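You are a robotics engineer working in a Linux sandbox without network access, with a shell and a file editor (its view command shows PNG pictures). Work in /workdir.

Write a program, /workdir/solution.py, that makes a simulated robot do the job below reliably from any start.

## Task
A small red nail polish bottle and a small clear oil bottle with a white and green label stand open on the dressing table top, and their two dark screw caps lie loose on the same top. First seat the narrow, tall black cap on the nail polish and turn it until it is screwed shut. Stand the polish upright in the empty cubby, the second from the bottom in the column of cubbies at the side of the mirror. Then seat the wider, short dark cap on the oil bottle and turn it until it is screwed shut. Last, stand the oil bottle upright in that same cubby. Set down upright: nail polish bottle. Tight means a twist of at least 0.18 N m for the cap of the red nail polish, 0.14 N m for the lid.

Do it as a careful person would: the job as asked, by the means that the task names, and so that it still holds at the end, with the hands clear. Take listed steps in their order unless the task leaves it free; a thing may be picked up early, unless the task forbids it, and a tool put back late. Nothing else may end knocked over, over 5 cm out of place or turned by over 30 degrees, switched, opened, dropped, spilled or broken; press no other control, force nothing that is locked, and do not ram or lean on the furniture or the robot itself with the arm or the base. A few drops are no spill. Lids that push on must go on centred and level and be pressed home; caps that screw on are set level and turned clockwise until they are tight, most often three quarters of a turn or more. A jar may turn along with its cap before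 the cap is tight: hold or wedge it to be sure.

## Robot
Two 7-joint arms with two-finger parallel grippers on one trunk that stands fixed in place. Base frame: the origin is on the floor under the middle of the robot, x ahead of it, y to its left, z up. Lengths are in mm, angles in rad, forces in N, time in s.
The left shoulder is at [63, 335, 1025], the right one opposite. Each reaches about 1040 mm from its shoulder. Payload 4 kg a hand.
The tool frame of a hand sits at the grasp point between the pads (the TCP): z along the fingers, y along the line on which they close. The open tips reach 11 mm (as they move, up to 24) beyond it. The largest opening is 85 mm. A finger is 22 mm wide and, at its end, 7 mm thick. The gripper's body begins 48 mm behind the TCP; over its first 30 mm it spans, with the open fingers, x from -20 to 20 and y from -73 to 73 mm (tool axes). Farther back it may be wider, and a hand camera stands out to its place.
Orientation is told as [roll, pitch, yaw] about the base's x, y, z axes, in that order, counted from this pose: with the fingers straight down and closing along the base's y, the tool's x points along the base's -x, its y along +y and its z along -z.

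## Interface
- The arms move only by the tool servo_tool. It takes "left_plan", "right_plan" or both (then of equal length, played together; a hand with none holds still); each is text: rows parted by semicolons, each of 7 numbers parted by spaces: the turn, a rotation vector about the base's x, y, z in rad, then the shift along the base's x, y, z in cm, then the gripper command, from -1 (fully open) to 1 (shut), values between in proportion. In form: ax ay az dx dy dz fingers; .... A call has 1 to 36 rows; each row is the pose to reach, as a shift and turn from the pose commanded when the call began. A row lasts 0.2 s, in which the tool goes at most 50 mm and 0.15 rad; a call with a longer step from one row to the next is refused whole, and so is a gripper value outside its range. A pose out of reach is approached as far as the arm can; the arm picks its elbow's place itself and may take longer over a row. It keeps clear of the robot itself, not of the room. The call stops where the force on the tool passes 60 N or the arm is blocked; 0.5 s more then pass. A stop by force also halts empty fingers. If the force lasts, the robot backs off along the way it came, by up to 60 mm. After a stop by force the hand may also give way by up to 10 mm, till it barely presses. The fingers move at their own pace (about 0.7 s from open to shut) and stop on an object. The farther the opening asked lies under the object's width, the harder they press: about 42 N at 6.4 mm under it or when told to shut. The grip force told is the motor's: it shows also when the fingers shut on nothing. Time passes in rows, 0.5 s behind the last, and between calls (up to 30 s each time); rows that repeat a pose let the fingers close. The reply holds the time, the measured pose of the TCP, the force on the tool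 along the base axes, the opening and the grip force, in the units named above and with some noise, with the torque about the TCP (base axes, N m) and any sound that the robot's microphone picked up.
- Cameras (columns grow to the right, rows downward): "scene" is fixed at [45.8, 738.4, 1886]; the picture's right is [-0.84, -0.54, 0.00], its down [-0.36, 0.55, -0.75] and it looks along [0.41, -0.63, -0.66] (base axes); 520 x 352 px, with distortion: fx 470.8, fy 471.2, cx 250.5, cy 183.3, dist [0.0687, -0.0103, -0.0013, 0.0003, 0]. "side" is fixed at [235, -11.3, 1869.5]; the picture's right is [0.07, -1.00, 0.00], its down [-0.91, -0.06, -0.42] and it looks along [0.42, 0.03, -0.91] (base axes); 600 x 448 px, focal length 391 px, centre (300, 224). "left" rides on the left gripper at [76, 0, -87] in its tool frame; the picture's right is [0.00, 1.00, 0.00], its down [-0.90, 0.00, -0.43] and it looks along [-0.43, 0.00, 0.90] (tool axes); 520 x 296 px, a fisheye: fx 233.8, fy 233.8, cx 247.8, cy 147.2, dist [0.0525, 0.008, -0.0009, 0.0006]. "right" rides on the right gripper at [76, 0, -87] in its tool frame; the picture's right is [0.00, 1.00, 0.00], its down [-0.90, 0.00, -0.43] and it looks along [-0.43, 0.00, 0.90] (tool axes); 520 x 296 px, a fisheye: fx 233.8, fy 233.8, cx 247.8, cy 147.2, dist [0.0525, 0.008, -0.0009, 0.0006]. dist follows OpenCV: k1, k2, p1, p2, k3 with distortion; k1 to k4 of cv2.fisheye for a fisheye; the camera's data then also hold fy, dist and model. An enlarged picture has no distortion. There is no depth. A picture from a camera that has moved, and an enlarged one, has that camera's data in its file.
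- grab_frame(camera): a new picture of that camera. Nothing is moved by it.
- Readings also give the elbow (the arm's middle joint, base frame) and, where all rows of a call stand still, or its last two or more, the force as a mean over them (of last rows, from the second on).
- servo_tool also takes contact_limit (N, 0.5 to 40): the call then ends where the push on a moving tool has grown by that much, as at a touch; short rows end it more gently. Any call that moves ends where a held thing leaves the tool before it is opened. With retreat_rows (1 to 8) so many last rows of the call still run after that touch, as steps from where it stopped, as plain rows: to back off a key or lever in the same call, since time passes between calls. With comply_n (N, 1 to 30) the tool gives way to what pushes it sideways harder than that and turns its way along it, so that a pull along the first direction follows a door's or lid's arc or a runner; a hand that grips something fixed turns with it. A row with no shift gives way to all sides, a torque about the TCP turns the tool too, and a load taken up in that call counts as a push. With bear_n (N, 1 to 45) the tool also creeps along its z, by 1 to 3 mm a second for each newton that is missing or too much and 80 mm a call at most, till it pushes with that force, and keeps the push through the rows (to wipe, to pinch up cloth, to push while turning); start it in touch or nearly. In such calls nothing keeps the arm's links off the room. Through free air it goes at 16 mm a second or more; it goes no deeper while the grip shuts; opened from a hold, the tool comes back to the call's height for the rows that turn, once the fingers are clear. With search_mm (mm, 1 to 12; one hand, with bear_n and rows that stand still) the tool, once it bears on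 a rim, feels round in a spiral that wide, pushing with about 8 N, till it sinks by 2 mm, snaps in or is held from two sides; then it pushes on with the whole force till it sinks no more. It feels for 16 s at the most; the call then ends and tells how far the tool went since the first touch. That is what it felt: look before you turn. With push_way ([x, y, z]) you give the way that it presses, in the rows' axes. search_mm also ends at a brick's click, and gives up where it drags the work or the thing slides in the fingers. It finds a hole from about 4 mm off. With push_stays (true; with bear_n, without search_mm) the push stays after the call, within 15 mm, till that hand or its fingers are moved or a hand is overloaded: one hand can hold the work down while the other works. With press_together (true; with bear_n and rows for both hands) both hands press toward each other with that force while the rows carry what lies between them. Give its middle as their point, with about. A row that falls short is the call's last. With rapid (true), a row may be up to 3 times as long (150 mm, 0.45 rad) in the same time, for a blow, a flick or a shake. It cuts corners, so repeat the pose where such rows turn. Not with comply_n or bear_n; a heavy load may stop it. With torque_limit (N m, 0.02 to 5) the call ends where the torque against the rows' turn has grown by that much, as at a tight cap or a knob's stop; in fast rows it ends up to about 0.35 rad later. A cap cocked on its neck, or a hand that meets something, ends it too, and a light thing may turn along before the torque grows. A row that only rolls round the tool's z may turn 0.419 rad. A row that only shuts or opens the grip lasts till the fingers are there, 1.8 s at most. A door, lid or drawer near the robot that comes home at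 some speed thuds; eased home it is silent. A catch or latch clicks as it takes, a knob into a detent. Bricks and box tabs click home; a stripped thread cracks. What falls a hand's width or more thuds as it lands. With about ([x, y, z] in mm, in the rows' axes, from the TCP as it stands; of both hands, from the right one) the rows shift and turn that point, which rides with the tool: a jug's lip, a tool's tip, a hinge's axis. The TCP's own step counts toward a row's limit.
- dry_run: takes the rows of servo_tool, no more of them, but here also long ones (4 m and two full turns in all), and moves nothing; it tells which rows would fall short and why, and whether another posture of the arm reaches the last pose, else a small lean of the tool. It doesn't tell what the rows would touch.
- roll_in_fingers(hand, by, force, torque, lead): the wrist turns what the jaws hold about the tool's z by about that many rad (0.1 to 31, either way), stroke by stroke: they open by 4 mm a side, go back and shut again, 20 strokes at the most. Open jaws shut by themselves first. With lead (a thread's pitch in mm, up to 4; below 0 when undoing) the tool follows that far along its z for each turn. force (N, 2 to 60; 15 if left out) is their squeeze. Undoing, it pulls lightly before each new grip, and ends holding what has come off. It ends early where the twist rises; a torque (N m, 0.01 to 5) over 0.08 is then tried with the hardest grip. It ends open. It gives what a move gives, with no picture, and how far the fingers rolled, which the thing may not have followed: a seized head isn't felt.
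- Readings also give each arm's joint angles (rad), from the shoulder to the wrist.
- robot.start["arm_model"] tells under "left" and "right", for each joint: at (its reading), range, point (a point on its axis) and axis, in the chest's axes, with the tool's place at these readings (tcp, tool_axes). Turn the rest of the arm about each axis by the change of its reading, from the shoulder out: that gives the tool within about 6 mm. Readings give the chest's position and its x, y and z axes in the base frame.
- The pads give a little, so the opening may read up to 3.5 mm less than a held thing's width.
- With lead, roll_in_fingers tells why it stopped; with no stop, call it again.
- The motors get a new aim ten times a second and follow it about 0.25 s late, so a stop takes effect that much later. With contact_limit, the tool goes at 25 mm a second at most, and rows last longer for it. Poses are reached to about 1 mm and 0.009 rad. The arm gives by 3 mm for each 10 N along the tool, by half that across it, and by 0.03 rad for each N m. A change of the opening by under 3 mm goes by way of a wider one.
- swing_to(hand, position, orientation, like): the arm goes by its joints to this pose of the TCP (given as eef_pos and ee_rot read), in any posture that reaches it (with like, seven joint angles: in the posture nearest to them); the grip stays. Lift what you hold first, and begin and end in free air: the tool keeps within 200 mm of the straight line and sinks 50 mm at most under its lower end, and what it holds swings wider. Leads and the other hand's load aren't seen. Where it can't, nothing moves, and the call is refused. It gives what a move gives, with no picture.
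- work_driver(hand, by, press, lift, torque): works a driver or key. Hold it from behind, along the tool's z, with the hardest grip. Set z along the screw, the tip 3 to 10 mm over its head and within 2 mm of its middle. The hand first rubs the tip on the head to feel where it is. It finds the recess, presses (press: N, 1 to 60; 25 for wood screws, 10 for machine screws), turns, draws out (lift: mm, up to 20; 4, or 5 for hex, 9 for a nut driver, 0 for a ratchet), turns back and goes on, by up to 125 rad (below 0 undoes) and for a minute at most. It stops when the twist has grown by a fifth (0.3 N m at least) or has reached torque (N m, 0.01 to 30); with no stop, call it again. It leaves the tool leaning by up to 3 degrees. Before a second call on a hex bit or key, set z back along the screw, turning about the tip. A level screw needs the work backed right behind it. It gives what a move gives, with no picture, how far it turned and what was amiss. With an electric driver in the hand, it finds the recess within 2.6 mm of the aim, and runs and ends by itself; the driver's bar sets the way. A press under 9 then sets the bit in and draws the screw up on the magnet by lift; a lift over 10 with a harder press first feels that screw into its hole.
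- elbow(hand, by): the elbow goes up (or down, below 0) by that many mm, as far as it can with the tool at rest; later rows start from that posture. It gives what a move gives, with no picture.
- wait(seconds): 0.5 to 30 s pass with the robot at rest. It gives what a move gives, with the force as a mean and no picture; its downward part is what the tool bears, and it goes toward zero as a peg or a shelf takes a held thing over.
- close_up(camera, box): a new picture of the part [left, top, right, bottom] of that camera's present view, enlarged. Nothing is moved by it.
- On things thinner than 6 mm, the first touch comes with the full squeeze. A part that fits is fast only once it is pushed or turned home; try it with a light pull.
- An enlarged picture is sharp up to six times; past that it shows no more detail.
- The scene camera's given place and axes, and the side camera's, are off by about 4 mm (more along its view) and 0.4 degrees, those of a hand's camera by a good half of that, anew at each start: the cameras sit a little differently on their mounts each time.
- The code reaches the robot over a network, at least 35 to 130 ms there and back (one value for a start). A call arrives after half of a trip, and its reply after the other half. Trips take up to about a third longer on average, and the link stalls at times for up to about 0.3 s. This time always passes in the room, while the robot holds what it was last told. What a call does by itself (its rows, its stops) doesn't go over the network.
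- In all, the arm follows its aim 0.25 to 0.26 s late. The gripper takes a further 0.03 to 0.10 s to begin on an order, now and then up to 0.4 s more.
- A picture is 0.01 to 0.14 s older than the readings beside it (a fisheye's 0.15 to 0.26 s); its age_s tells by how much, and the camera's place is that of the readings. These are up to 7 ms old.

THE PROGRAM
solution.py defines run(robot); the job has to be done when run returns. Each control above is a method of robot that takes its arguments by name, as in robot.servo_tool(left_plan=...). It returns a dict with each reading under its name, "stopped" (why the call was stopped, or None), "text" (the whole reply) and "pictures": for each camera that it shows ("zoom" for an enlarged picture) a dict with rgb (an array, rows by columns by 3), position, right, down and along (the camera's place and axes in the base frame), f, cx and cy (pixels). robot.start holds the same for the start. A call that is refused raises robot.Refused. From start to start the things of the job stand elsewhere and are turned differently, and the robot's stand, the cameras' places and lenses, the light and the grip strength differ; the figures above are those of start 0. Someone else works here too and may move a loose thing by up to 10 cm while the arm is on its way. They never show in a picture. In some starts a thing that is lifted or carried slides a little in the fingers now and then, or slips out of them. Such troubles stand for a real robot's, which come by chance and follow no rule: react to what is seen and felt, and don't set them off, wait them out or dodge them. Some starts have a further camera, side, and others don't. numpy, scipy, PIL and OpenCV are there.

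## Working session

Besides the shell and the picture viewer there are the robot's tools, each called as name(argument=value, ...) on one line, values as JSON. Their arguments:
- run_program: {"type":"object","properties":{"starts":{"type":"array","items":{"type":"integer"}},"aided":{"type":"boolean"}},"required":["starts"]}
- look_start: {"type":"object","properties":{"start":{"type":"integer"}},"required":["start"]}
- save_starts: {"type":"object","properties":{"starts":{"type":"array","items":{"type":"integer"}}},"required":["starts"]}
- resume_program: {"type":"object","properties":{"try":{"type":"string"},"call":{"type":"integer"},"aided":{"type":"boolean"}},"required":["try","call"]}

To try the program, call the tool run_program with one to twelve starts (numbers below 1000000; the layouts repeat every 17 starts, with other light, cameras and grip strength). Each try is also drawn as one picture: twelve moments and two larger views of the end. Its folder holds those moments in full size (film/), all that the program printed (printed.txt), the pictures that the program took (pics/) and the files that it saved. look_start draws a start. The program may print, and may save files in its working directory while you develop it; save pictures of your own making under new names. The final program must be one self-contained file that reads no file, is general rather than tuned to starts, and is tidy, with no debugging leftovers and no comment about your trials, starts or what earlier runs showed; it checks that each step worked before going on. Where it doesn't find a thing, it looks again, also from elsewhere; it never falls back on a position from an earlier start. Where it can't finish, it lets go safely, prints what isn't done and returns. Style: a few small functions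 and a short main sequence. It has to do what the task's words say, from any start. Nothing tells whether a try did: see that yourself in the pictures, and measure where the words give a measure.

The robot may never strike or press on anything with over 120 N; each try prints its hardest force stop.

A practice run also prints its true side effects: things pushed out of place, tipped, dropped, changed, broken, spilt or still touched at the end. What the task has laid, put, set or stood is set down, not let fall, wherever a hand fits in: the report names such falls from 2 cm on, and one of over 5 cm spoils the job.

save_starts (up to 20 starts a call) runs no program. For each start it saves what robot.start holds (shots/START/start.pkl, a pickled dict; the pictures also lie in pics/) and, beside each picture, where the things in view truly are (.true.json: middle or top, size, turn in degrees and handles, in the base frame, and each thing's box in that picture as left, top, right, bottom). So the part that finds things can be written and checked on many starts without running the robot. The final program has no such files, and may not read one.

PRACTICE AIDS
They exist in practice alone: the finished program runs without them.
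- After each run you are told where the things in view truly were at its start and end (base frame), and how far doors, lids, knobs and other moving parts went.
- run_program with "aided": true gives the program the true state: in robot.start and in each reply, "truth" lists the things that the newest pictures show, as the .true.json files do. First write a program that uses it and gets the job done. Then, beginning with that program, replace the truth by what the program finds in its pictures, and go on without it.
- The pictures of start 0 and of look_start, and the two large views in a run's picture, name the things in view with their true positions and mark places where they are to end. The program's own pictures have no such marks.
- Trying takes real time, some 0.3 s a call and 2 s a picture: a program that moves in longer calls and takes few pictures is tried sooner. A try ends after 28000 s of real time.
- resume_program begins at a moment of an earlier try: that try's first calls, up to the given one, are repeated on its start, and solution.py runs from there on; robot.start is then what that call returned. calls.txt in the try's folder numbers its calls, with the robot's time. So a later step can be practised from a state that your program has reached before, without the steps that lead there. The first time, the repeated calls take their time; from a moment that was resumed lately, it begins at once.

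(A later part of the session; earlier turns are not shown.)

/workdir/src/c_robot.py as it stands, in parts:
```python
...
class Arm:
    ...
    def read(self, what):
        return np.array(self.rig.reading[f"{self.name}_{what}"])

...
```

run_program(starts=[8,5,9,10,11,12,13,14], aided=true)

```text
start 8: the program ran to its end; ended at 982 s after 613 calls; force stops 0; side effects: none; picture: runs/018_start8/film.png
truly, at the start (base frame, mm): nail polish bottle middle [447.0, -366.0, 769.0], turned -50.0 degrees; second hutch cubby top [522.0, -636.0, 1078.0], turned -135.0 degrees; oil dropper bottle middle [517.0, -281.0, 790.0], turned 177.0 degrees; lotion cap middle [542.0, -559.0, 1024.0], turned -95.0 degrees; shampoo cap middle [612.0, -518.0, 1048.0], turned -75.0 degrees; hair spray can middle [495.0, -693.0, 1377.0], turned -135.0 degrees; body lotion bottle middle [542.0, -559.0, 965.0], turned -95.0 degrees; water spray pump middle [668.0, -467.0, 1045.0], slid to -0.0 (shut 0.0, open 5.0); conditioner cap middle [649.0, -554.0, 1048.0], turned -75.0 degrees; shampoo bottle middle [612.0, -518.0, 975.0], turned -75.0 degrees; hand cream tube middle [497.0, -638.0, 977.0], turned -115.0 degrees; perfume cap middle [605.0, -472.0, 928.0], turned -135.0 degrees; lid middle [495.0, -693.0, 1444.0], turned -135.0 degrees
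truly, at the end (base frame, mm): nail polish bottle middle [544.0, -591.0, 1097.0], turned -166.0 degrees; second hutch cubby top [522.0, -636.0, 1078.0], turned -135.0 degrees; oil dropper bottle middle [499.0, -634.0, 1118.0], turned -169.0 degrees; perfume cap middle [605.0, -472.0, 928.0], turned -135.0 degrees; miniature perfume bottle middle [605.0, -472.0, 916.0], turned -135.0 degrees; body lotion bottle middle [542.0, -559.0, 965.0], turned -95.0 degrees; lotion cap middle [542.0, -559.0, 1024.0], turned -95.0 degrees; blue lid middle [630.0, -470.0, 925.0], turned -135.0 degrees; eye gel pot middle [630.0, -470.0, 916.0], turned -135.0 degrees; shampoo bottle middle [612.0, -518.0, 975.0], turned -75.0 degrees; shampoo cap middle [612.0, -518.0, 1048.0], turned -75.0 degrees; water spray bottle middle [668.0, -467.0, 970.0], turned -135.0 degrees; hand cream tube middle [497.0, -638.0, 977.0], turned -115.0 degrees; water spray pump middle [668.0, -467.0, 1045.0], slid to -0.0 (shut 0.0, open 5.0); upper dressing table drawer middle [410.0, -459.0, 644.0], slid to 0.0 (shut 0.0, open 265.0); cap of the red nail polish middle [544.0, -591.0, 1123.0], turned -144.0 degrees
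truly, parts that move: water spray pump slides from 0 (shut) to 5 (open) mm: -0 at the start, -0 to -0 on the way, -0 at the end; white roller drum turns from 0 (shut) to 360 (open) degrees: -1.6 at the start, -1.6 to -1.6 on the way, -1.6 at the end; wide dressing table drawer slides from 0 (shut) to 265 (open) mm: 0 at the start, 0 to 0 on the way, 0 at the end; bare refill drum turns from 0 (shut) to 360 (open) degrees: 0 at the start, 0 to 0 on the way, 0 at the end; upper dressing table drawer slides from 0 (shut) to 265 (open) mm: 0 at the start, 0 to 0 on the way, 0 at the end; hair pin case lid turns from 0 (shut) to 115 (open) degrees: -0 at the start, -0 to -0 on the way, -0 at the end; lower dressing table drawer slides from 0 (shut) to 265 (open) mm: 0 at the start, 0 to 0 on the way, 0 at the end; scent pump slides from 0 (shut) to 2 (open) mm: -0 at the start, -0 to -0 on the way, -0 at the end
Trying again: the nail polish does not stand in the cubby.
Trying again: the nail polish was not found.
Trying again: the nail polish was not found.
Trying again: the nail polish was not found.
Trying again: the nail polish was not found.
Trying again: the nail polish was not found.
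Not done: see both bottles stand and clear the hands (it failed again and again).

start 5: the program ran to its end; ended at 1011 s after 598 calls; force stops 0; side effects: none; picture: runs/018_start5/film.png
truly, at the start (base frame, mm): nail polish bottle middle [479.0, 20.0, 769.0], turned -15.0 degrees; second hutch cubby top [769.0, -181.0, 1078.0], turned -90.0 degrees; oil dropper bottle middle [483.0, -239.0, 790.0], turned 49.0 degrees; water spray pump middle [753.0, 42.0, 1045.0], slid to -0.0 (shut 0.0, open 5.0); shampoo cap middle [749.0, -34.0, 1048.0], turned -30.0 degrees; lotion cap middle [728.0, -112.0, 1024.0], turned -50.0 degrees
truly, at the end (base frame, mm): nail polish bottle middle [752.0, -133.0, 1097.0], turned -58.0 degrees; second hutch cubby top [769.0, -181.0, 1078.0], turned -90.0 degrees; oil dropper bottle middle [754.0, -196.0, 1118.0], turned 94.0 degrees; lid middle [754.0, -196.0, 1153.0], turned -7.0 degrees; hand cream tube middle [752.0, -200.0, 977.0], turned -70.0 degrees; tube cap middle [752.0, -200.0, 913.0], turned -70.0 degrees; cap of the red nail polish middle [752.0, -133.0, 1123.0], turned -53.0 degrees; lotion cap middle [728.0, -112.0, 1024.0], turned -50.0 degrees; body lotion bottle middle [728.0, -112.0, 965.0], turned -50.0 degrees; hair spray can middle [790.0, -240.0, 1377.0], turned -90.0 degrees; used tissue middle [749.0, -229.0, 765.0], its own corners [[771.0, -284.0, 757.0], [796.0, -219.0, 750.0], [737.0, -205.0, 750.0], [697.0, -250.0, 750.0]], 46% lying open; shampoo cap middle [749.0, -34.0, 1048.0], turned -30.0 degrees; shampoo bottle middle [749.0, -34.0, 975.0], turned -30.0 degrees
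truly, parts that move: water spray pump slides from 0 (shut) to 5 (open) mm: -0 at the start, -0 to -0 on the way, -0 at the end; scent pump slides from 0 (shut) to 2 (open) mm: -0 at the start, -0 to -0 on the way, -0 at the end; white roller drum turns from 0 (shut) to 360 (open) degrees: -1.6 at the start, -1.6 to -1.6 on the way, -1.6 at the end; wide dressing table drawer slides from 0 (shut) to 265 (open) mm: 0 at the start, 0 to 0 on the way, 0 at the end; hair pin case lid turns from 0 (shut) to 115 (open) degrees: -0 at the start, -0 to -0 on the way, -0 at the end; upper dressing table drawer slides from 0 (shut) to 265 (open) mm: 0 at the start, 0 to 0 on the way, 0 at the end; serum pump slides from 0 (shut) to 7 (open) mm: -0 at the start, -0 to -0 on the way, -0 at the end; bare refill drum turns from 0 (shut) to 360 (open) degrees: 0 at the start, 0 to 0 on the way, 0 at the end
Trying again: the nail polish does not stand in the cubby.
Trying again: the nail polish was not found.
Trying again: the nail polish was not found.
Trying again: the nail polish was not found.
Trying again: the nail polish was not found.
Trying again: the nail polish was not found.
Not done: see both bottles stand and clear the hands (it failed again and again).

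start 9: the program ran to its end; ended at 526 s after 267 calls; force stops 0; side effects: none; picture: runs/018_start9/film.png
truly, at the start (base frame, mm): nail polish bottle middle [487.0, 15.0, 769.0], turned -125.0 degrees; second hutch cubby top [769.0, -131.0, 1078.0], turned -90.0 degrees; oil dropper bottle middle [555.0, -5.0, 790.0], turned -108.0 degrees; water spray pump middle [753.0, 92.0, 1045.0], slid to -0.0 (shut 0.0, open 5.0)
truly, at the end (base frame, mm): nail polish bottle middle [748.0, -175.0, 1097.0], turned 61.0 degrees; second hutch cubby top [769.0, -131.0, 1078.0], turned -90.0 degrees; oil dropper bottle middle [746.0, -117.0, 1118.0], turned -94.0 degrees; white lint roller middle [540.0, 285.0, 764.0], turned -92.0 degrees
truly, parts that move: water spray pump slides from 0 (shut) to 5 (open) mm: -0 at the start, -0 to -0 on the way, -0 at the end; white roller drum turns from 0 (shut) to 360 (open) degrees: -1.6 at the start, -1.6 to -1.6 on the way, -1.6 at the end; scent pump slides from 0 (shut) to 2 (open) mm: -0 at the start, -0 to -0 on the way, -0 at the end; upper dressing table drawer slides from 0 (shut) to 265 (open) mm: 0 at the start, 0 to 0 on the way, 0 at the end; hair pin case lid turns from 0 (shut) to 115 (open) degrees: -0 at the start, -0 to -0 on the way, -0 at the end; lower dressing table drawer slides from 0 (shut) to 265 (open) mm: 0 at the start, 0 to 0 on the way, 0 at the end; wide dressing table drawer slides from 0 (shut) to 265 (open) mm: 0 at the start, 0 to 0 on the way, 0 at the end; bare refill drum turns from 0 (shut) to 360 (open) degrees: 0 at the start, 0 to 0 on the way, 0 at the end

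start 10: the program ran to its end; ended at 1015 s after 606 calls; force stops 0; side effects: none; picture: runs/018_start10/film.png
truly, at the start (base frame, mm): nail polish bottle middle [902.0, 204.0, 769.0], turned 34.0 degrees; second hutch cubby top [805.0, -141.0, 1078.0], turned -135.0 degrees; oil dropper bottle middle [521.0, 62.0, 790.0], turned -179.0 degrees; hair spray can middle [778.0, -198.0, 1377.0], turned -135.0 degrees
truly, at the end (base frame, mm): nail polish bottle middle [820.0, -98.0, 1097.0], turned -26.0 degrees; second hutch cubby top [805.0, -141.0, 1078.0], turned -135.0 degrees; oil dropper bottle middle [772.0, -133.0, 1118.0], turned 135.0 degrees; lid middle [772.0, -133.0, 1153.0], turned -70.0 degrees
truly, parts that move: upper dressing table drawer slides from 0 (shut) to 265 (open) mm: 0 at the start, 0 to 0 on the way, 0 at the end; white roller drum turns from 0 (shut) to 360 (open) degrees: -1.6 at the start, -1.6 to -1.6 on the way, -1.6 at the end; wide dressing table drawer slides from 0 (shut) to 265 (open) mm: 0 at the start, 0 to 0 on the way, 0 at the end; bare refill drum turns from 0 (shut) to 360 (open) degrees: 0 at the start, 0 to 0 on the way, 0 at the end; scent pump slides from 0 (shut) to 2 (open) mm: -0 at the start, -0 to -0 on the way, -0 at the end; hair pin case lid turns from 0 (shut) to 115 (open) degrees: -0 at the start, -0 to -0 on the way, -0 at the end; lower dressing table drawer slides from 0 (shut) to 265 (open) mm: 0 at the start, 0 to 0 on the way, 0 at the end; water spray pump slides from 0 (shut) to 5 (open) mm: -0 at the start, -0 to -0 on the way, -0 at the end
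Trying again: the nail polish does not stand in the cubby.
Trying again: the nail polish was not found.
Trying again: the nail polish was not found.
Trying again: the nail polish was not found.
Trying again: the nail polish was not found.
Trying again: the nail polish was not found.
Not done: see both bottles stand and clear the hands (it failed again and again).

start 11: the program ran to its end; ended at 877 s after 547 calls; force stops 0; side effects: none; picture: runs/018_start11/film.png
truly, at the start (base frame, mm): nail polish bottle middle [549.0, 163.0, 769.0], turned 152.0 degrees; second hutch cubby top [869.0, -131.0, 1078.0], turned -90.0 degrees; oil dropper bottle middle [551.0, -45.0, 790.0], turned 122.0 degrees
truly, at the end (base frame, mm): nail polish bottle middle [853.0, -98.0, 1097.0], turned 109.0 degrees; second hutch cubby top [869.0, -131.0, 1078.0], turned -90.0 degrees; oil dropper bottle middle [843.0, -164.0, 1118.0], turned 123.0 degrees
truly, parts that move: water spray pump slides from 0 (shut) to 5 (open) mm: -0 at the start, -0 to -0 on the way, -0 at the end; white roller drum turns from 0 (shut) to 360 (open) degrees: -1.6 at the start, -1.6 to -1.6 on the way, -1.6 at the end; scent pump slides from 0 (shut) to 2 (open) mm: -0 at the start, -0 to -0 on the way, -0 at the end; bare refill drum turns from 0 (shut) to 360 (open) degrees: 0 at the start, 0 to 0 on the way, 0 at the end; hair pin case lid turns from 0 (shut) to 115 (open) degrees: -0 at the start, -0 to -0 on the way, -0 at the end; upper dressing table drawer slides from 0 (shut) to 265 (open) mm: 0 at the start, 0 to 0 on the way, 0 at the end; wide dressing table drawer slides from 0 (shut) to 265 (open) mm: 0 at the start, 0 to 0 on the way, 0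 at the end; lower dressing table drawer slides from 0 (shut) to 265 (open) mm: 0 at the start, 0 to 0 on the way, 0 at the end
Trying again: the nail polish does not stand in the cubby.
Trying again: the nail polish was not found.
Trying again: the nail polish was not found.
Trying again: the nail polish was not found.
Trying again: the nail polish was not found.
Trying again: the nail polish was not found.
Not done: see both bottles stand and clear the hands (it failed again and again).

start 12: the program ran to its end; ended at 1097 s after 659 calls; force stops 0; side effects: none; picture: runs/018_start12/film.png
truly, at the start (base frame, mm): nail polish bottle middle [473.0, -1.0, 769.0], turned -89.0 degrees; second hutch cubby top [663.0, -141.0, 1078.0], turned -135.0 degrees; oil dropper bottle middle [740.0, 134.0, 790.0], turned -71.0 degrees; hair spray can middle [636.0, -198.0, 1377.0], turned -135.0 degrees; lid middle [636.0, -198.0, 1444.0], turned -135.0 degrees; lotion cap middle [683.0, -64.0, 1024.0], turned -95.0 degrees; hand cream tube middle [638.0, -143.0, 977.0], turned -115.0 degrees; body lotion bottle middle [683.0, -64.0, 965.0], turned -95.0 degrees; tube cap middle [638.0, -143.0, 913.0], turned -115.0 degrees; jar candle middle [665.0, -141.0, 1575.0], turned -135.0 degrees; shampoo cap middle [753.0, -23.0, 1048.0], turned -75.0 degrees
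truly, at the end (base frame, mm): nail polish bottle middle [673.0, -100.0, 1097.0], turned -158.0 degrees; second hutch cubby top [663.0, -141.0, 1078.0], turned -135.0 degrees; oil dropper bottle middle [634.0, -142.0, 1118.0], turned -86.0 degrees; lid middle [634.0, -142.0, 1153.0], turned -20.0 degrees; hair spray can middle [636.0, -198.0, 1377.0], turned -135.0 degrees
truly, parts that move: water spray pump slides from 0 (shut) to 5 (open) mm: -0 at the start, -0 to -0 on the way, -0 at the end; upper dressing table drawer slides from 0 (shut) to 265 (open) mm: 0 at the start, 0 to 0 on the way, 0 at the end; lower dressing table drawer slides from 0 (shut) to 265 (open) mm: 0 at the start, 0 to 0 on the way, 0 at the end; white roller drum turns from 0 (shut) to 360 (open) degrees: -1.6 at the start, -1.6 to -1.6 on the way, -1.6 at the end; hair pin case lid turns from 0 (shut) to 115 (open) degrees: -0 at the start, -0 to -0 on the way, -0 at the end; wide dressing table drawer slides from 0 (shut) to 265 (open) mm: 0 at the start, 0 to 0 on the way, 0 at the end; scent pump slides from 0 (shut) to 2 (open) mm: -0 at the start, -0 to -0 on the way, -0 at the end; bare refill drum turns from 0 (shut) to 360 (open) degrees: 0 at the start, 0 to 0 on the way, 0 at the end
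Trying again: the right hand did not get there.
Trying again: the nail polish does not stand in the cubby.
Trying again: the nail polish was not found.
Trying again: the nail polish was not found.
Trying again: the nail polish was not found.
Trying again: the nail polish was not found.
Trying again: the nail polish was not found.
Not done: see both bottles stand and clear the hands (it failed again and again).

start 13: the program ran to its end; ended at 429 s after 244 calls; force stops 0; side effects: none; picture: runs/018_start13/film.png
truly, at the start (base frame, mm): nail polish bottle middle [670.0, 25.0, 769.0], turned 114.0 degrees; second hutch cubby top [734.0, -212.0, 1078.0], turned -135.0 degrees; oil dropper bottle middle [471.0, -41.0, 790.0], turned 20.0 degrees; hair spray can middle [707.0, -269.0, 1377.0], turned -135.0 degrees; lid middle [707.0, -269.0, 1444.0], turned -135.0 degrees
truly, at the end (base frame, mm): nail polish bottle middle [748.0, -168.0, 1097.0], turned 57.0 degrees; second hutch cubby top [734.0, -212.0, 1078.0], turned -135.0 degrees; oil dropper bottle middle [709.0, -210.0, 1118.0], turned 20.0 degrees
truly, parts that move: upper dressing table drawer slides from 0 (shut) to 265 (open) mm: 0 at the start, 0 to 0 on the way, 0 at the end; hair pin case lid turns from 0 (shut) to 115 (open) degrees: -0 at the start, -0 to -0 on the way, -0 at the end; white roller drum turns from 0 (shut) to 360 (open) degrees: -1.6 at the start, -1.6 to -1.6 on the way, -1.6 at the end; lower dressing table drawer slides from 0 (shut) to 265 (open) mm: 0 at the start, 0 to 0 on the way, 0 at the end; wide dressing table drawer slides from 0 (shut) to 265 (open) mm: 0 at the start, 0 to 0 on the way, 0 at the end; water spray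 pump slides from 0 (shut) to 5 (open) mm: -0 at the start, -0 to -0 on the way, -0 at the end

start 14: the program ran to its end; ended at 845 s after 536 calls; force stops 0; side effects: none; picture: runs/018_start14/film.png
truly, at the start (base frame, mm): nail polish bottle middle [725.0, 248.0, 769.0], turned 151.0 degrees; second hutch cubby top [734.0, -212.0, 1078.0], turned -135.0 degrees; oil dropper bottle middle [608.0, 103.0, 790.0], turned 37.0 degrees; hair spray can middle [707.0, -269.0, 1377.0], turned -135.0 degrees; lid middle [707.0, -269.0, 1444.0], turned -135.0 degrees
truly, at the end (base frame, mm): nail polish bottle middle [757.0, -168.0, 1097.0], turned 119.0 degrees; second hutch cubby top [734.0, -212.0, 1078.0], turned -135.0 degrees; oil dropper bottle middle [712.0, -214.0, 1118.0], turned -8.0 degrees; lid middle [712.0, -214.0, 1153.0], turned 39.0 degrees; hair spray can middle [707.0, -269.0, 1377.0], turned -135.0 degrees; hand cream tube middle [709.0, -213.0, 977.0], turned -115.0 degrees; cap of the red nail polish middle [757.0, -168.0, 1123.0], turned 34.0 degrees; lid middle [707.0, -269.0, 1444.0], turned -135.0 degrees; tube cap middle [709.0, -213.0, 913.0], turned -115.0 degrees; lotion cap middle [754.0, -134.0, 1024.0], turned -95.0 degrees; body lotion bottle middle [754.0, -134.0, 965.0], turned -95.0 degrees
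truly, parts that move: water spray pump slides from 0 (shut) to 5 (open) mm: -0 at the start, -0 to -0 on the way, -0 at the end; white roller drum turns from 0 (shut) to 360 (open) degrees: -1.6 at the start, -1.6 to -1.6 on the way, -1.6 at the end; wide dressing table drawer slides from 0 (shut) to 265 (open) mm: 0 at the start, 0 to 0 on the way, 0 at the end; upper dressing table drawer slides from 0 (shut) to 265 (open) mm: 0 at the start, 0 to 0 on the way, 0 at the end; hair pin case lid turns from 0 (shut) to 115 (open) degrees: -0 at the start, -0 to -0 on the way, -0 at the end; bare refill drum turns from 0 (shut) to 360 (open) degrees: 0 at the start, 0 to 0 on the way, 0 at the end; lower dressing table drawer slides from 0 (shut) to 265 (open) mm: 0 at the start, 0 to 0 on the way, 0 at the end; scent pump slides from 0 (shut) to 2 (open) mm: -0 at the start, -0 to -0 on the way, -0 at the end
Trying again: the nail polish does not stand in the cubby.
Trying again: the nail polish was not found.
Trying again: the nail polish was not found.
Trying again: the nail polish was not found.
Trying again: the nail polish was not found.
Trying again: the nail polish was not found.
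Not done: see both bottles stand and clear the hands (it failed again and again).
```

```bash
cd /workdir && cat /tmp/p1.txt
```

```text
start 0
     HOLD r[-288  147]h15d10b-1 s1.0 off0 s1.0 take h-15 s1.0 lift54 | nail r[-288  147]h0d25b-1>r[-17 -45]h-30d25b-1 lift15 s1.0 t2
     HOLD r[-344  247]h75d22b-1 s1.0 off0 s1.0 take h-45 s1.0 lift180 | oil  r[-344  247]h30d25b-1>r[-17  15]h0d25b-1 lift15 s1.0 t2
start 1
     nail r[-176  278]h75d25b-1>r[-319  177]h75d25b-1 lift15 s1.0 | tall l[-299  241]h45d60b1>l[-284   72]h75d60b1 lift50 s1.0 | HOLD r[-316  179]h30d10b-1 s1.0 off0 s1.0 take h15 s1.0 lift54 | nail r[-316  179]h75d25b-1>r[-17  45]h30d25b-1 lift15 s1.0 t15
     oil  l[-82 100]h15d25b-1>l[-214  -33]h-15d25b-1 lift15 s1.0 | HOLD l[-215  -34]h60d22b-1 s1.0 off0 s1.0 take h105 s1.0 lift94 | oil  r[-215  -34]h30d25b-1>r[-27 -15]h0d25b-1 lift15 s1.0 t16
start 2
     nail l[-129   -2]h15d25b-1>l[-249  -68]h30d25b-1 lift15 s1.0 | HOLD r[-246  -69]h120d10b-1 s1.0 off0 s1.0 take h30 s1.0 lift54 | nail r[-246  -69]h15d25b-1>r[-17  45]h30d25b-1 lift15 s1.0 t6
     oil  r[-146  162]h75d25b-1>r[-214  107]h90d25b-1 lift15 s1.0 | HOLD r[-216  106]h0d22b1 s1.0 off0 s1.0 take h-75 s1.0 lift94 | oil  r[-216  106]h45d25b-1>r[-17 -15]h0d25b-1 lift15 s1.0 t7
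start 3
     nail l[-214  213]h30d60b1>l[-319  177]h-15d60b1 lift15 s1.0 | tall l[-299  241]h45d60b1>l[-284  -68]h75d60b1 lift100 s1.0 | HOLD r[-318  177]h30d10b-1 s1.0 off0 s1.0 take h0 s1.0 lift89 | nail r[-318  177]h45d25b-1>r[-17  45]h30d25b-1 lift50 s1.0 t9
     HOLD r[-274   90]h15d22b-1 s1.0 off0 s1.0 take h-45 s0.5 lift180 | oil  l[-274   90]h-45d25b1>l[-27 -25]h-15d25b1 lift15 s1.0 t4
start 4
     nail r[-132  248]h60d25b-1>r[-319  177]h75d25b-1 lift15 s1.0 | HOLD r[-320  180]h30d10b-1 s1.0 off0 s1.0 take h30 s1.0 lift54 | nail r[-320  180]h75d25b-1>r[-17  45]h30d25b-1 lift15 s1.0 t13
     HOLD l[-163  -63]h60d10b-1 s1.0 off60 s1.0 take h75 s1.0 lift94 | oil  r[-163  -63]h15d25b-1>r[-17 -15]h0d25b-1 lift15 s1.0 t2
start 5
     HOLD r[-290  201]h75d22b-1 s1.0 off0 s0.3 take h75 s1.0 lift54 | nail r[-290  201]h75d25b-1>r[-17  45]h30d25b-1 lift15 s1.0 t90
     oil  l[-286  -58]h-75d25b-1>l[-214   37]h-75d25b-1 lift15 s1.0 | HOLD l[-213   35]h-75d22b-1 s1.0 off0 s1.0 take h30 s1.0 lift130 | oil  r[-213   35]h-45d25b-1>r[-17 -15]h0d25b-1 lift15 s1.0 t9
start 6
     nail r[-270   74]h120d40b-1>r[-319  -68]h135d40b-1 lift50 s1.0 | HOLD r[-320  -67]h120d10b-1 s1.0 off0 s1.0 take h30 s1.0 lift89 | nail r[-320  -67]h135d25b-1>r[-17  45]h30d25b-1 lift15 s1.0 t10
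     HOLD r[-339   60]h45d22b-1 s1.0 off0 s1.0 take h0 s1.0 lift94 | oil  r[-339   60]h45d25b-1>r[-17 -15]h0d25b-1 lift15 s1.0 t2
start 7
     nail r[-93  99]h45d25b-1>r[-319   72]h30d25b-1 lift50 s1.0 | HOLD r[-317   71]h30d10b-1 s1.0 off0 s1.0 take h30 s1.0 lift139 | nail r[-317   71]h30d25b-1>r[-17  45]h30d25b-1 lift15 s1.0 t11
     HOLD r[-324  140]h45d10b-1 s1.0 off0 s1.0 take h-15 s1.0 lift94 | oil  r[-324  140]h45d25b-1>r[-27 -15]h0d25b-1 lift15 s1.0 t4
start 8
     nail l[-244  138]h0d25b-1>l[-284  142]h-15d25b-1 lift15 s1.0 | nail l[-285  141]h-15d25b-1>l[-284  142]h-15d25b-1 lift15 s1.0 | HOLD l[-287  143]h0d10b-1 s1.0 off0 s1.0 take h30 s1.0 lift54 | nail r[-287  143]h-30d25b-1>r[-17 -45]h-30d25b-1 lift15 s1.0 t8
     shor l[-289    1]h-30d25b-1>l[-249   37]h-15d25b-1 lift15 s1.0 | HOLD l[-255  247]h-15d22b-1 s1.0 off0 s1.0 take h30 s1.0 lift130 | oil  r[-255  247]h-15d25b-1>r[-17  15]h0d25b-1 lift50 s1.0 t66
```

```bash
cd /workdir && for s in 8 5 14 13; do echo == $s; awk '/done stand the oil/{f=1} f{print; n++} n>14{exit}' runs/018_start$s/log.txt | cut -c1-200; done; ls runs/018_start14 | head -80 | tr '\n' ' '
```

```text
== 8
#268 497s r671 done stand the oil bottle in the cubby
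#268 497s r671 FAILED the nail polish does not stand in the cubby ['finish']
#285 523s r702 likely nail polish [0.0, 0.0, 1.0] [-58.0, 523.0, 750.0] 0.169 0.169
#287 526s r704 look30 right nail polish 0.132 [-52.0, 526.2, 750.0] moved [6.0, 3.2] err [-37.07, 478.9] 1097.000 0
#287 526s r704 likely nail polish [0.0, 0.0, 1.0] [-142.0, 553.0, 750.0] 0.160 0.160
#289 527s r706 look31 right nail polish 0.178 [-144.0, 547.8, 750.0] moved [-2.0, -5.2] err [-129.07, 500.5] 1097.000 0
#289 527s r706 likely nail polish [0.0, 0.0, 1.0] [-58.0, -110.0, 750.0] 0.155 0.155
#291 528s r707 look32 right nail polish 0.169 [-56.0, -114.0, 750.0] moved [2.0, -4.0] err [-41.07, -161.3] 1097.000 0
#298 542s r723 likely nail polish [0.0, 0.0, 1.0] [-61.0, 433.0, 750.0] 0.163 0.163
#300 544s r726 look33 left nail polish 0.180 [-57.8, 432.2, 750.0] moved [3.2, -0.8] err [-42.87, 384.9] 1097.000 0
#300 544s r726 likely nail polish [0.0, 0.0, 1.0] [-58.0, -110.0, 750.0] 0.155 0.155
#302 545s r727 look34 left nail polish 0.158 [-54.0, -117.2, 750.0] moved [4.0, -7.2] err [-39.07, -164.5] 1097.000 0
#302 545s r727 likely nail polish [0.0, 0.0, 1.0] [-64.0, 520.0, 750.0] 0.152 0.152
#304 546s r729 look35 left nail polish 0.189 [-61.6, 516.8, 750.0] moved [2.4, -3.2] err [-46.67, 469.5] 1097.000 0
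#311 558s r742 likely nail polish [0.0, 0.0, 1.0] [-61.0, 520.0, 750.0] 0.159 0.159
== 5
#265 543s r800 done stand the oil bottle in the cubby
#265 543s r800 FAILED the nail polish does not stand in the cubby ['finish']
#278 570s r827 likely nail polish [0.0, 0.0, 1.0] [-148.0, 544.0, 750.0] 0.216 0.216
#280 574s r830 look30 right nail polish 0.204 [-144.4, 551.6, 750.0] moved [3.6, 7.6] err [-127.36, 504.16] 1097.000 0
#280 574s r830 likely nail polish [0.0, 0.0, 1.0] [-58.0, -110.0, 750.0] 0.207 0.207
#282 575s r831 look31 right nail polish 0.245 [-53.2, -112.0, 750.0] moved [4.8, -2.0] err [-36.16, -159.44] 1097.000 0
#282 575s r831 likely nail polish [0.0, 0.0, 1.0] [-64.0, 493.0, 750.0] 0.166 0.166
#284 576s r833 look32 right nail polish 0.207 [-61.2, 493.8, 750.0] moved [2.8, 0.8] err [-44.16, 446.36] 1097.000 0
#289 585s r842 likely nail polish [0.0, 0.0, 1.0] [-148.0, 547.0, 750.0] 0.187 0.187
#291 588s r844 look33 left nail polish 0.101 [-149.2, 549.8, 750.0] moved [-1.2, 2.8] err [-132.16, 502.36] 1097.000 0
#291 588s r844 likely nail polish [0.0, 0.0, 1.0] [-58.0, -110.0, 750.0] 0.161 0.161
#293 589s r846 look34 left nail polish 0.123 [-58.0, -116.8, 750.0] moved [0.0, -6.8] err [-40.96, -164.24] 1097.000 0
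#293 589s r846 likely nail polish [0.0, 0.0, 1.0] [-223.0, 433.0, 750.0] 0.148 0.148
#295 590s r847 look35 left nail polish 0.220 [-223.4, 433.0, 750.0] moved [-0.4, 0.0] err [-206.36, 385.56] 1097.000 0
#301 597s r858 likely nail polish [0.0, 0.0, 1.0] [-148.0, 550.0, 750.0] 0.186 0.186
== 14
#208 364s r510 done stand the oil bottle in the cubby
#208 364s r510 FAILED the nail polish does not stand in the cubby ['finish']
#223 399s r551 likely nail polish [0.0, 0.0, 1.0] [-61.0, 481.0, 750.0] 0.203 0.203
#225 403s r554 look24 right nail polish 0.188 [-62.6, 475.8, 750.0] moved [-1.6, -5.2] err [-50.29, 426.96] 1097.000 0
#225 403s r554 likely nail polish [0.0, 0.0, 1.0] [-61.0, 130.0, 750.0] 0.180 0.180
#227 404s r555 look25 right nail polish 0.089 [-63.4, 130.8, 750.0] moved [-2.4, 0.8] err [-51.09, 81.96] 1097.000 0
#227 404s r555 likely nail polish [0.0, 0.0, 1.0] [-73.0, -107.0, 750.0] 0.177 0.177
#229 405s r557 look26 right nail polish 0.086 [-81.0, -105.0, 750.0] moved [-8.0, 2.0] err [-68.69, -153.84] 1097.000 0
#235 416s r568 likely nail polish [0.0, 0.0, 1.0] [-64.0, -110.0, 750.0] 0.145 0.145
#237 419s r571 look27 left nail polish 0.135 [-59.2, -111.6, 750.0] moved [4.8, -1.6] err [-46.89, -160.44] 1097.000 0
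#237 419s r571 likely nail polish [0.0, 0.0, 1.0] [-166.0, 385.0, 750.0] 0.135 0.135
#239 420s r572 look28 left nail polish 0.085 [-171.2, 377.8, 750.0] moved [-5.2, -7.2] err [-158.89, 328.96] 1097.000 0
#239 420s r572 likely nail polish [0.0, 0.0, 1.0] [-73.0, -86.0, 750.0] 0.122 0.122
#241 421s r574 look29 left nail polish 0.078 [-78.2, -78.4, 750.0] moved [-5.2, 7.6] err [-65.89, -127.24] 1097.000 0
#248 436s r590 likely nail polish [0.0, 0.0, 1.0] [-64.0, -107.0, 750.0] 0.149 0.149
== 13
#218 379s r530 done stand the oil bottle in the cubby
#228 401s r549 likely nail polish [0.0, 0.0, 1.0] [-15.0, 42.0, 1078.0] 0.692 0.692
#230 402s r551 look27 left nail polish 0.809 [-17.0, 42.0, 1078.0] moved [-2.0, 0.0] err [4.16, -1.37] 1097.000 0
#238 419s r568 likely oil bottle [0.0, 0.0, 1.0] [-18.0, -15.0, 1078.0] 0.613 0.613
#240 420s r570 look28 right oil bottle 0.608 [-16.0, -14.2, 1078.0] moved [2.0, 0.8] err [3.47, -0.28] 1118.000 0
#244 429s r578 done see both bottles stand and clear the hands
#244 429s r578 end
calls.txt ck000.pkl ck099.pkl ck119.pkl ck188.pkl ck208.pkl ck277.pkl ck341.pkl ck404.pkl ck470.pkl film film.png full.txt log.txt look00.pkl look01.pkl look02.pkl look03.pkl look04.pkl look05.pkl look06.pkl look07.pkl look08.pkl look09.pkl look10.pkl look11.pkl look12.pkl look13.pkl look14.pkl look15.pkl look16.pkl look17.pkl look18.pkl look19.pkl look20.pkl look21.pkl look22.pkl look23.pkl look24.pkl look25.pkl look26.pkl look27.pkl look28.pkl look29.pkl look30.pkl look31.pkl look32.pkl look33.pkl look34.pkl look35.pkl look36.pkl look37.pkl look38.pkl look39.pkl look40.pkl look41.pkl look42.pkl look43.pkl look44.pkl look45.pkl look46.pkl look47.pkl look48.pkl look49.pkl look50.pkl look51.pkl look52.pkl look53.pkl look54.pkl look55.pkl look56.pkl look57.pkl look58.pkl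 look59.pkl look60.pkl look61.pkl look62.pkl look63.pkl look64.pkl look65.pkl 
```

```bash
cd /workdir && grep -n "FAILED" runs/018_start12/log.txt | head -2; n=$(grep -m1 "did not get there" runs/018_start12/log.txt | cut -d' ' -f1); grep -A1 -B4 "^$n " runs/018_start12/full.txt | cut -c1-1500; grep -h "plan\|twist" runs/018_start*/log.txt | cut -c1-150 | awk '/plan/{print prev; print} {prev=$0}' | head -40
```

```text
31:#98 212s r307 FAILED the right hand did not get there ['screw_shut', 'tighten', 'regrip', 'move']
88:#322 592s r765 FAILED the nail polish does not stand in the cubby ['finish']
#96 servo_tool {'right_plan': '0.0000 0.0000 -1.5708 0.0000 0.0000 0.0000 1.0000 x14', 'bear_n': 3, 'torque_limit': 0.08} 
    time_s: 206.1 | left_eef_pos: [464.6, -9.0, 769.4] | left_ee_rot: [-0.021, 1.398, -2.375] | left_ft_force: [4.7, -1.7, 1.4] | left_wrist_torque: [0.13, 0.12, -0.07] | left_gripper_width: 25.9 | left_grasp_force: 35.3 | left_joint angles: [1.236, 1.424, -0.009, 1.145, -2.042, -1.667, 0.511] | left_elbow: [201.0, -63.1, 1085.8] | right_eef_pos: [471.6, -0.8, 816.6] | right_ee_rot: [-0.002, 0.0, 3.136] | right_ft_force: [-6.1, 2.7, 2.9] | right_wrist_torque: [-0.03, 0.12, 0.02] | right_gripper_width: 17.2 | right_grasp_force: 36.1 | right_joint angles: [0.836, 0.763, 0.278, 1.534, -0.25, 0.88, -0.478] | right_elbow: [259.4, -120.2, 1329.2] | right joints allow a turn about the tool's z of: [3.142, -4.538] | chest position: [-0.0, 0.2, 1024.9] | chest axes: [[1.0, 0.0, 0.0001], [0.0, 1.0, -0.0001], [-0.0001, 0.0001, 1.0]]
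#97 servo_tool {'right_plan': '0.0000 0.0000 0.0000 0.0000 0.0000 0.0000 0.3506 x2'} 
    time_s: 208.1 | left_eef_pos: [463.0, -9.0, 769.3] | left_ee_rot: [0.017, 1.4, -2.335] | left_ft_force: [1.7, -0.5, 1.9] | left_mean force: [2.01, 0.24, 2.51] | left_wrist_torque: [0.04, -0.08, -0.07] | left_gripper_width: 25.9 | left_grasp_force: 35.8 | left_joint angles: [1.239, 1.424, -0.009, 1.147, -2.046, -1.669, 0.503] | left_elbow: [202.8, -61.6, 1086.0] | right_eef_pos: [470.4, -0.5, 816.8] | right_ee_rot: [0.0, 0.0, 3.136] | right_ft_force: [0.3, -0.9, 0.0] | right_mean force: [-0.02, 0.01, 0.06] | right_wrist_torque: [0.01, 0.0, 0.0] | right_gripper_width: 27.7 | right_grasp_force: 0.1 | right_joint angles: [0.84, 0.763, 0.278, 1.536, -0.248, 0.878, -0.48] | right_elbow: [259.1, -117.6, 1331.5] | right joints allow a turn about the tool's z of: [3.142, -4.538] | chest position: [0.1, 0.1, 1024.9] | chest axes: [[1.0, 0.0, 0.0], [0.0, 1.0, 0.0], [0.0, 0.0, 1.0]]
#98 servo_tool {'right_plan': '0.0000 -0.0000 1.5754 0.2973 -0.1948 0.1573 0.3506 x14'} 
    time_s: 211.5 | left_eef_pos: [462.7, -9.8, 769.3] | left_ee_rot: [0.004, 1.398, -2.35] | left_ft_force: [1.8, -1.5, 2.7] | left_wrist_torque: [0.04, -0.03, -0.02] | left_gripper_width: 25.9 | left_grasp_force: 35.7 | left_joint angles: [1.239, 1.424, -0.01, 1.145, -2.046, -1.67, 0.506] | left_elbow: [202.8, -61.6, 1086.0] | right_eef_pos: [478.8, -6.1, 818.2] | right_ee_rot: [-0.005, 0.012, -1.572] | right_ft_force: [-1.3, 0.5, 1.2] | right_wrist_torque: [0.04, 0.07, -0.03] | right_gripper_width: 27.9 | right_grasp_force: 0.7 | right_joint angles: [0.548, 0.766, -0.169, 1.515, 0.138, 0.869, 0.81] | right_elbow: [311.5, -183.0, 1326.1] | right joints allow a turn about the tool's z of: [4.712, -2.967] | chest position: [-0.0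, 0.1, 1024.9] | chest axes: [[1.0, 0.0, 0.0001], [0.0, 1.0, 0.0], [-0.0001, 0.0, 1.0]]

#62 133s r194 plan <right [-318.  144.] h30 d10 b-1> <left [-318.  144.] h30 d90 b1> <left [-319.  250.] h45 d90 b1>
#132 260s r358 twist 0.262 [-1.6, -1.8, 1.6] 33.6
#158 305s r405 plan <left [-342.  -56.] h-45 d10 b-1> <right [-342.  -56.] h-15 d90 b1> <right [-287.    1.] h15 d90 b1>
#236 439s r577 twist 0.227 [-0.2, 0.2, 0.0] 34.0
#21 39s r67 plan <right [-320.  291.] h15 d10 b-1> <left [-320.  291.] h15 d90 b1> <left [-299.  237.] h-45 d90 b1>
#87 152s r223 twist 0.263 [1.1, -1.9, -0.2] 38.2
#114 204s r280 plan <left [-319.   83.] h0 d22 b-1> <right [-319.   83.] h0 d90 b1> <right [-289.   -3.] h-15 d90 b1>
#184 325s r441 twist 0.208 [0.3, -0.1, 0.2] 37.7
#42 94s r158 plan <left [-234.  -30.] h90 d10 b-1> <right [-234.  -30.] h90 d90 b1> <right [-281.  107.] h90 d90 b1>
#42 94s r158 plan <left [-234.  -30.] h90 d10 b-1> <right [-234.  -30.] h90 d90 b1> <right [-281.  107.] h90 d90 b1>
#127 263s r366 plan <left [-235.  -31.] h90 d10 b-1> <right [-235.  -31.] h90 d90 b1> None
#179 347s r459 twist 0.257 [-2.4, 1.6, 3.3] 35.9
#231 438s r550 plan <right [-214.  249.] h30 d22 b-1> <left [-214.  249.] h30 d90 b1> <left [-287.    6.] h15 d90 b1>
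#296 549s r716 twist 0.215 [0.4, -0.6, -0.5] 35.8
#41 93s r148 plan <right [-321.  139.] h30 d10 b-1> <left [-321.  139.] h30 d90 b1> <left [-297.  246.] h30 d90 b1>
#103 189s r288 twist 0.262 [0.6, -2.6, 0.4] 38.5
#129 233s r336 plan <right [-307.  -62.] h0 d22 b-1> <left [-307.  -62.] h0 d90 b1> <left [-288.    3.] h30 d90 b1>
#192 337s r485 twist 0.225 [-2.7, -1.0, -1.9] 39.2
#22 41s r66 plan <right [-331.  317.] h45 d10 b-1> <left [-331.  317.] h45 d90 b1> <left [-298.  240.] h-15 d90 b1>
#93 167s r260 twist 0.272 [-0.2, -2.4, 2.3] 41.0
#119 213s r314 plan <right [-311.  132.] h45 d22 b-1> <left [-311.  132.] h45 d90 b1> <left [-288.    1.] h-30 d90 b1>
#182 320s r464 twist 0.215 [-0.9, -0.1, 0.4] 41.8
#42 102s r305 plan <left [-292.  204.] h-75 d22 b-1> <right [-292.  204.] h-75 d90 b1> <right [-213.  317.] h30 d90 b1>
#116 274s r497 twist 0.278 [-0.4, -1.5, 0.2] 34.0
#171 382s r602 plan <left [-213.   36.] h-75 d22 b-1> <right [-213.   36.] h-75 d90 b1> <right [-290.    2.] h30 d90 b1>
#232 483s r748 twist 0.217 [-1.2, 0.0, 0.0] 34.2
#43 89s r123 plan <left [-320.  142.] h-30 d10 b-1> <right [-320.  142.] h-30 d90 b1> <right [-297.  243.] h30 d90 b1>
#112 198s r280 twist 0.272 [-0.1, -1.4, 0.2] 36.7
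#171 336s r465 plan <left [-254.  250.] h-15 d22 b-1> <right [-254.  250.] h-15 d90 b1> <right [-249.   37.] h30 d90 b1>
#239 441s r611 twist 0.225 [0.5, -0.5, -0.4] 37.2
#41 104s r171 plan <right [-283.  -68.] h90 d10 b-1> <left [-283.  -68.] h60 d90 b1> <left [-293.  232.] h-30 d90 b1>
#117 241s r361 twist 0.277 [0.1, 0.5, -0.3] 29.4
#143 290s r412 plan <left [-209.  119.] h-75 d22 b-1> <right [-209.  119.] h-75 d90 b1> <right [-283.   -5.] h30 d90 b1>
```

```bash
cd /workdir && python3 - <<'E'
import re
L=open('runs/018_start12/full.txt').read().split('\n#')
for l in L[88:102]:
    h,t=l.split('\n',1)
    g=lambda k: re.search(k+r': (\[.*?\]|[\d.]+)',t).group(1)
    print(h[:130]); print('      ',g('time_s'),g('right_eef_pos'),g('right_ee_rot'),g('right_joint angles'),g('right_ft_force'),'L',g('left_eef_pos'),g('left_ft_force'))
E
grep -v look runs/018_start12/log.txt | sed -n 1,45p | cut -c1-180
```

```text
89 servo_tool {'right_plan': '0.0000 0.0000 0.0000 0.0000 0.0000 0.0000 0.3506 x2'} 
       190.6 [470.7, -1.6, 820.4] [-0.007, 0.001, -1.567] [0.613, 0.754, -0.093, 1.518, 0.073, 0.876, 0.846] [-0.7, -0.3, 0.9] L [462.5, -9.0, 768.6] [-0.5, 0.2, 0.6]
90 servo_tool {'right_plan': '-0.0010 -0.0070 -0.0048 0.2257 -0.0813 -0.2027 0.3506'} 
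       191.4 [473.2, -1.9, 819.4] [0.002, 0.003, -1.574] [0.616, 0.756, -0.087, 1.522, 0.077, 0.864, 0.838] [0.4, 0.2, 0.8] L [462.5, -9.0, 768.6] [0.7, 0.5, 0.8]
91 servo_tool {'right_plan': '0.0000 0.0000 0.0000 0.0000 0.0000 0.0000 1.0000 x2'} 
       192.5 [471.8, -2.6, 818.0] [-0.002, 0.002, -1.573] [0.614, 0.757, -0.089, 1.524, 0.077, 0.864, 0.84] [-2.7, -0.7, -0.1] L [463.0, -8.7, 768.5] [2.6, 0.2, 0.5]
92 servo_tool {'right_plan': '0.0000 0.0000 -1.5708 0.0000 0.0000 0.0000 1.0000 x14', 'bear_n': 3, 'torque_limit': 0.08} 
       195.9 [471.2, -0.9, 817.2] [0.002, -0.007, -3.14] [0.853, 0.77, 0.311, 1.525, -0.279, 0.897, -0.445] [-5.7, 0.6, 4.9] L [463.9, -9.2, 768.7] [4.6, -1.6, 0.3]
93 servo_tool {'right_plan': '0.0000 0.0000 0.0000 0.0000 0.0000 0.0000 0.3506 x2'} 
       197.9 [470.2, -0.7, 817.1] [0.004, -0.007, -3.138] [0.857, 0.77, 0.312, 1.527, -0.278, 0.897, -0.45] [-0.5, 1.1, -0.1] L [462.3, -9.0, 768.8] [0.4, 0.4, 1.9]
94 servo_tool {'right_plan': '0.0086 -0.0023 1.5662 0.2529 -0.1750 0.1273 0.3506 x14'} 
       201.3 [476.1, -3.8, 817.4] [-0.002, 0.012, -1.578] [0.578, 0.761, -0.133, 1.522, 0.108, 0.859, 0.82] [-0.2, 1.5, 0.0] L [462.3, -9.0, 768.8] [0.0, -0.5, 0.9]
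95 servo_tool {'right_plan': '0.0000 0.0000 0.0000 0.0000 0.0000 0.0000 1.0000 x2'} 
       202.6 [472.8, -3.9, 817.0] [-0.007, 0.011, -1.576] [0.579, 0.761, -0.134, 1.525, 0.106, 0.862, 0.82] [-3.1, -0.5, 2.2] L [463.5, -8.8, 768.8] [2.0, 0.4, 1.7]
96 servo_tool {'right_plan': '0.0000 0.0000 -1.5708 0.0000 0.0000 0.0000 1.0000 x14', 'bear_n': 3, 'torque_limit': 0.08} 
       206.1 [471.6, -0.8, 816.6] [-0.002, 0.0, 3.136] [0.836, 0.763, 0.278, 1.534, -0.25, 0.88, -0.478] [-6.1, 2.7, 2.9] L [464.6, -9.0, 769.4] [4.7, -1.7, 1.4]
97 servo_tool {'right_plan': '0.0000 0.0000 0.0000 0.0000 0.0000 0.0000 0.3506 x2'} 
       208.1 [470.4, -0.5, 816.8] [0.0, 0.0, 3.136] [0.84, 0.763, 0.278, 1.536, -0.248, 0.878, -0.48] [0.3, -0.9, 0.0] L [463.0, -9.0, 769.3] [1.7, -0.5, 1.9]
98 servo_tool {'right_plan': '0.0000 -0.0000 1.5754 0.2973 -0.1948 0.1573 0.3506 x14'} 
       211.5 [478.8, -6.1, 818.2] [-0.005, 0.012, -1.572] [0.548, 0.766, -0.169, 1.515, 0.138, 0.869, 0.81] [-1.3, 0.5, 1.2] L [462.7, -9.8, 769.3] [1.8, -1.5, 2.7]
99 servo_tool {'right_plan': '0.0000 0.0000 0.0000 0.0000 0.0000 0.0000 0.2094 x2'} 
       212.6 [478.8, -6.1, 818.3] [-0.005, 0.012, -1.575] [0.548, 0.766, -0.169, 1.513, 0.136, 0.869, 0.808] [0.0, 0.8, 0.1] L [462.6, -9.7, 769.2] [1.1, -0.7, 3.1]
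100 servo_tool {'right_plan': '0.0000 0.0000 0.0000 0.0251 -0.0611 5.0796 0.2094 x4'} 
       214.0 [478.9, -7.1, 869.2] [-0.005, 0.014, -1.574] [0.538, 0.695, -0.185, 1.466, 0.126, 0.99, 0.819] [-0.3, -0.3, -0.9] L [462.5, -9.5, 769.2] [1.2, -1.2, 3.0]
101 servo_tool {'right_plan': '0.0000 0.0000 0.0000 0.0374 -0.0152 6.9896 0.2094 x5'} 
       215.5 [478.5, -7.3, 939.2] [-0.005, 0.014, -1.574] [0.531, 0.614, -0.201, 1.367, 0.112, 1.168, 0.829] [-0.2, -0.5, -0.6] L [462.5, -9.5, 769.2] [0.3, -1.4, 2.3]
102 servo_tool {'left_plan': '0.0000 0.0000 0.0000 0.0000 0.0000 0.0000 -0.0118 x2'} 
       216.7 [478.8, -7.0, 938.4] [-0.005, 0.012, -1.574] [0.531, 0.614, -0.201, 1.367, 0.112, 1.168, 0.829] [-0.5, 0.0, 0.4] L [462.3, -9.3, 768.1] [0.3, -0.3, 0.5]
#13 28s r43 likely nail polish [0.0, 0.0, 1.0] [-232.0, -32.0, 750.0] 0.779 0.779
#15 31s r47 likely tall cap [0.0, 0.0, 1.0] [-301.0, 244.0, 750.0] 0.786 0.786
#17 34s r51 likely oil bottle [0.0, 0.0, 1.0] [-142.0, 253.0, 750.0] 0.417 0.417
#19 36s r55 likely short cap [0.0, 0.0, 1.0] [-289.0, 4.0, 750.0] 0.659 0.659
#21 38s r104 carry tall cap <right [-298.  243.] h90 d25 b-1> <right [-284.  107.] h60 d25 b-1>
#37 89s r151 touch True -0.052
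#42 94s r158 plan <left [-234.  -30.] h90 d10 b-1> <right [-234.  -30.] h90 d90 b1> <right [-281.  107.] h90 d90 b1>
#49 114s r175    swing off left [0.76, -0.58, -0.67, 1.42, 1.43, 1.98, -0.92] [-0.59, -0.97, 0.04, 1.44, -0.16, 1.12, 0.12]
#71 152s r222 offset [-2.83, -1.13]
#71 152s r222 in holder [-16.23, 2.78, 15.09]
#78 164s r238 offset [0.28, 0.0]
#83 171s r248 in hand [-0.22, 0.22, -36.3]
#87 178s r258 touch True -0.101
#88 190s r276 seat 2.500 [-2.44, -0.8, -4.8] 0.103 stopped in row 3 (right hand): it sank and bears again, or is held from two sides; the commanded pose is now the measured one
#92 196s r287 stroke False [-3.55, -0.97] -0.173 [-0.15, 0.15, 0.03] 17.2
#96 206s r300 stroke False [-3.71, -1.26] -0.773 [-0.03, 0.12, 0.02] 17.2
#98 212s r307 FAILED the right hand did not get there ['screw_shut', 'tighten', 'regrip', 'move']
#121 254s r354 likely nail polish [0.0, 0.0, 1.0] [-235.0, -35.0, 750.0] 0.707 0.707
#123 258s r358 likely oil bottle [0.0, 0.0, 1.0] [-142.0, 253.0, 750.0] 0.490 0.490
#125 260s r362 likely short cap [0.0, 0.0, 1.0] [-289.0, 4.0, 750.0] 0.685 0.685
#127 263s r366 plan <left [-235.  -31.] h90 d10 b-1> <right [-235.  -31.] h90 d90 b1> None
#151 310s r411 offset [-3.11, -0.57]
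#151 310s r411 in holder [-15.73, 2.2, 15.25]
#155 320s r424 stroke True [-2.56, -1.71] 0.327 [-0.02, 0.05, -0.02] 16.3
#165 333s r440 twist 0.140 [-2.1, 0.1, 3.1] 35.9
#172 340s r450 twist 0.235 [0.8, 0.2, 0.0] 35.7
#179 347s r459 twist 0.257 [-2.4, 1.6, 3.3] 35.9
#185 355s r466 done screw the nail polish shut
#185 355s r467 carry nail polish <left [-235.  -30.] h90 d25 b-1> <left [-17.  45.] h30 d25 b-1>
#202 385s r495 touch True 2.668
#203 386s r496 touch True 2.668
#208 391s r501 done stand the nail polish in the cubby
#208 391s r506 carry oil bottle <right [-141.  253.] h60 d25 b-1> <right [-214.  247.] h90 d25 b-1>
#226 432s r544 touch True -0.953
#231 438s r550 plan <right [-214.  249.] h30 d22 b-1> <left [-214.  249.] h30 d90 b1> <left [-287.    6.] h15 d90 b1>
#250 466s r588 offset [-0.13, -2.03]
#250 466s r588 in holder [-25.33, -0.54, 25.15]
#257 478s r605 offset [1.06, -1.76]
#262 486s r616 in hand [-0.2, -0.74, -27.2]
#266 498s r635 touch True -2.872
#267 505s r647 seat 2.500 [-0.66, -0.28, -14.6] -0.027 stopped in row 3 (left hand): it sank and bears again, or is held from two sides; the commanded pose is now the measured one
#271 512s r659 stroke False [0.75, -0.94] 0.307 [-0.04, 0.01, -0.01] 23.3
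#275 521s r673 stroke False [0.48, -1.0] 0.007 [-0.04, 0.07, 0.02] 23.5
#279 530s r688 stroke True [0.2, -0.75] 0.307 [0.02, 0.05, -0.14] 23.1
#289 542s r705 twist 0.185 [0.3, 0.4, -0.7] 35.3
```

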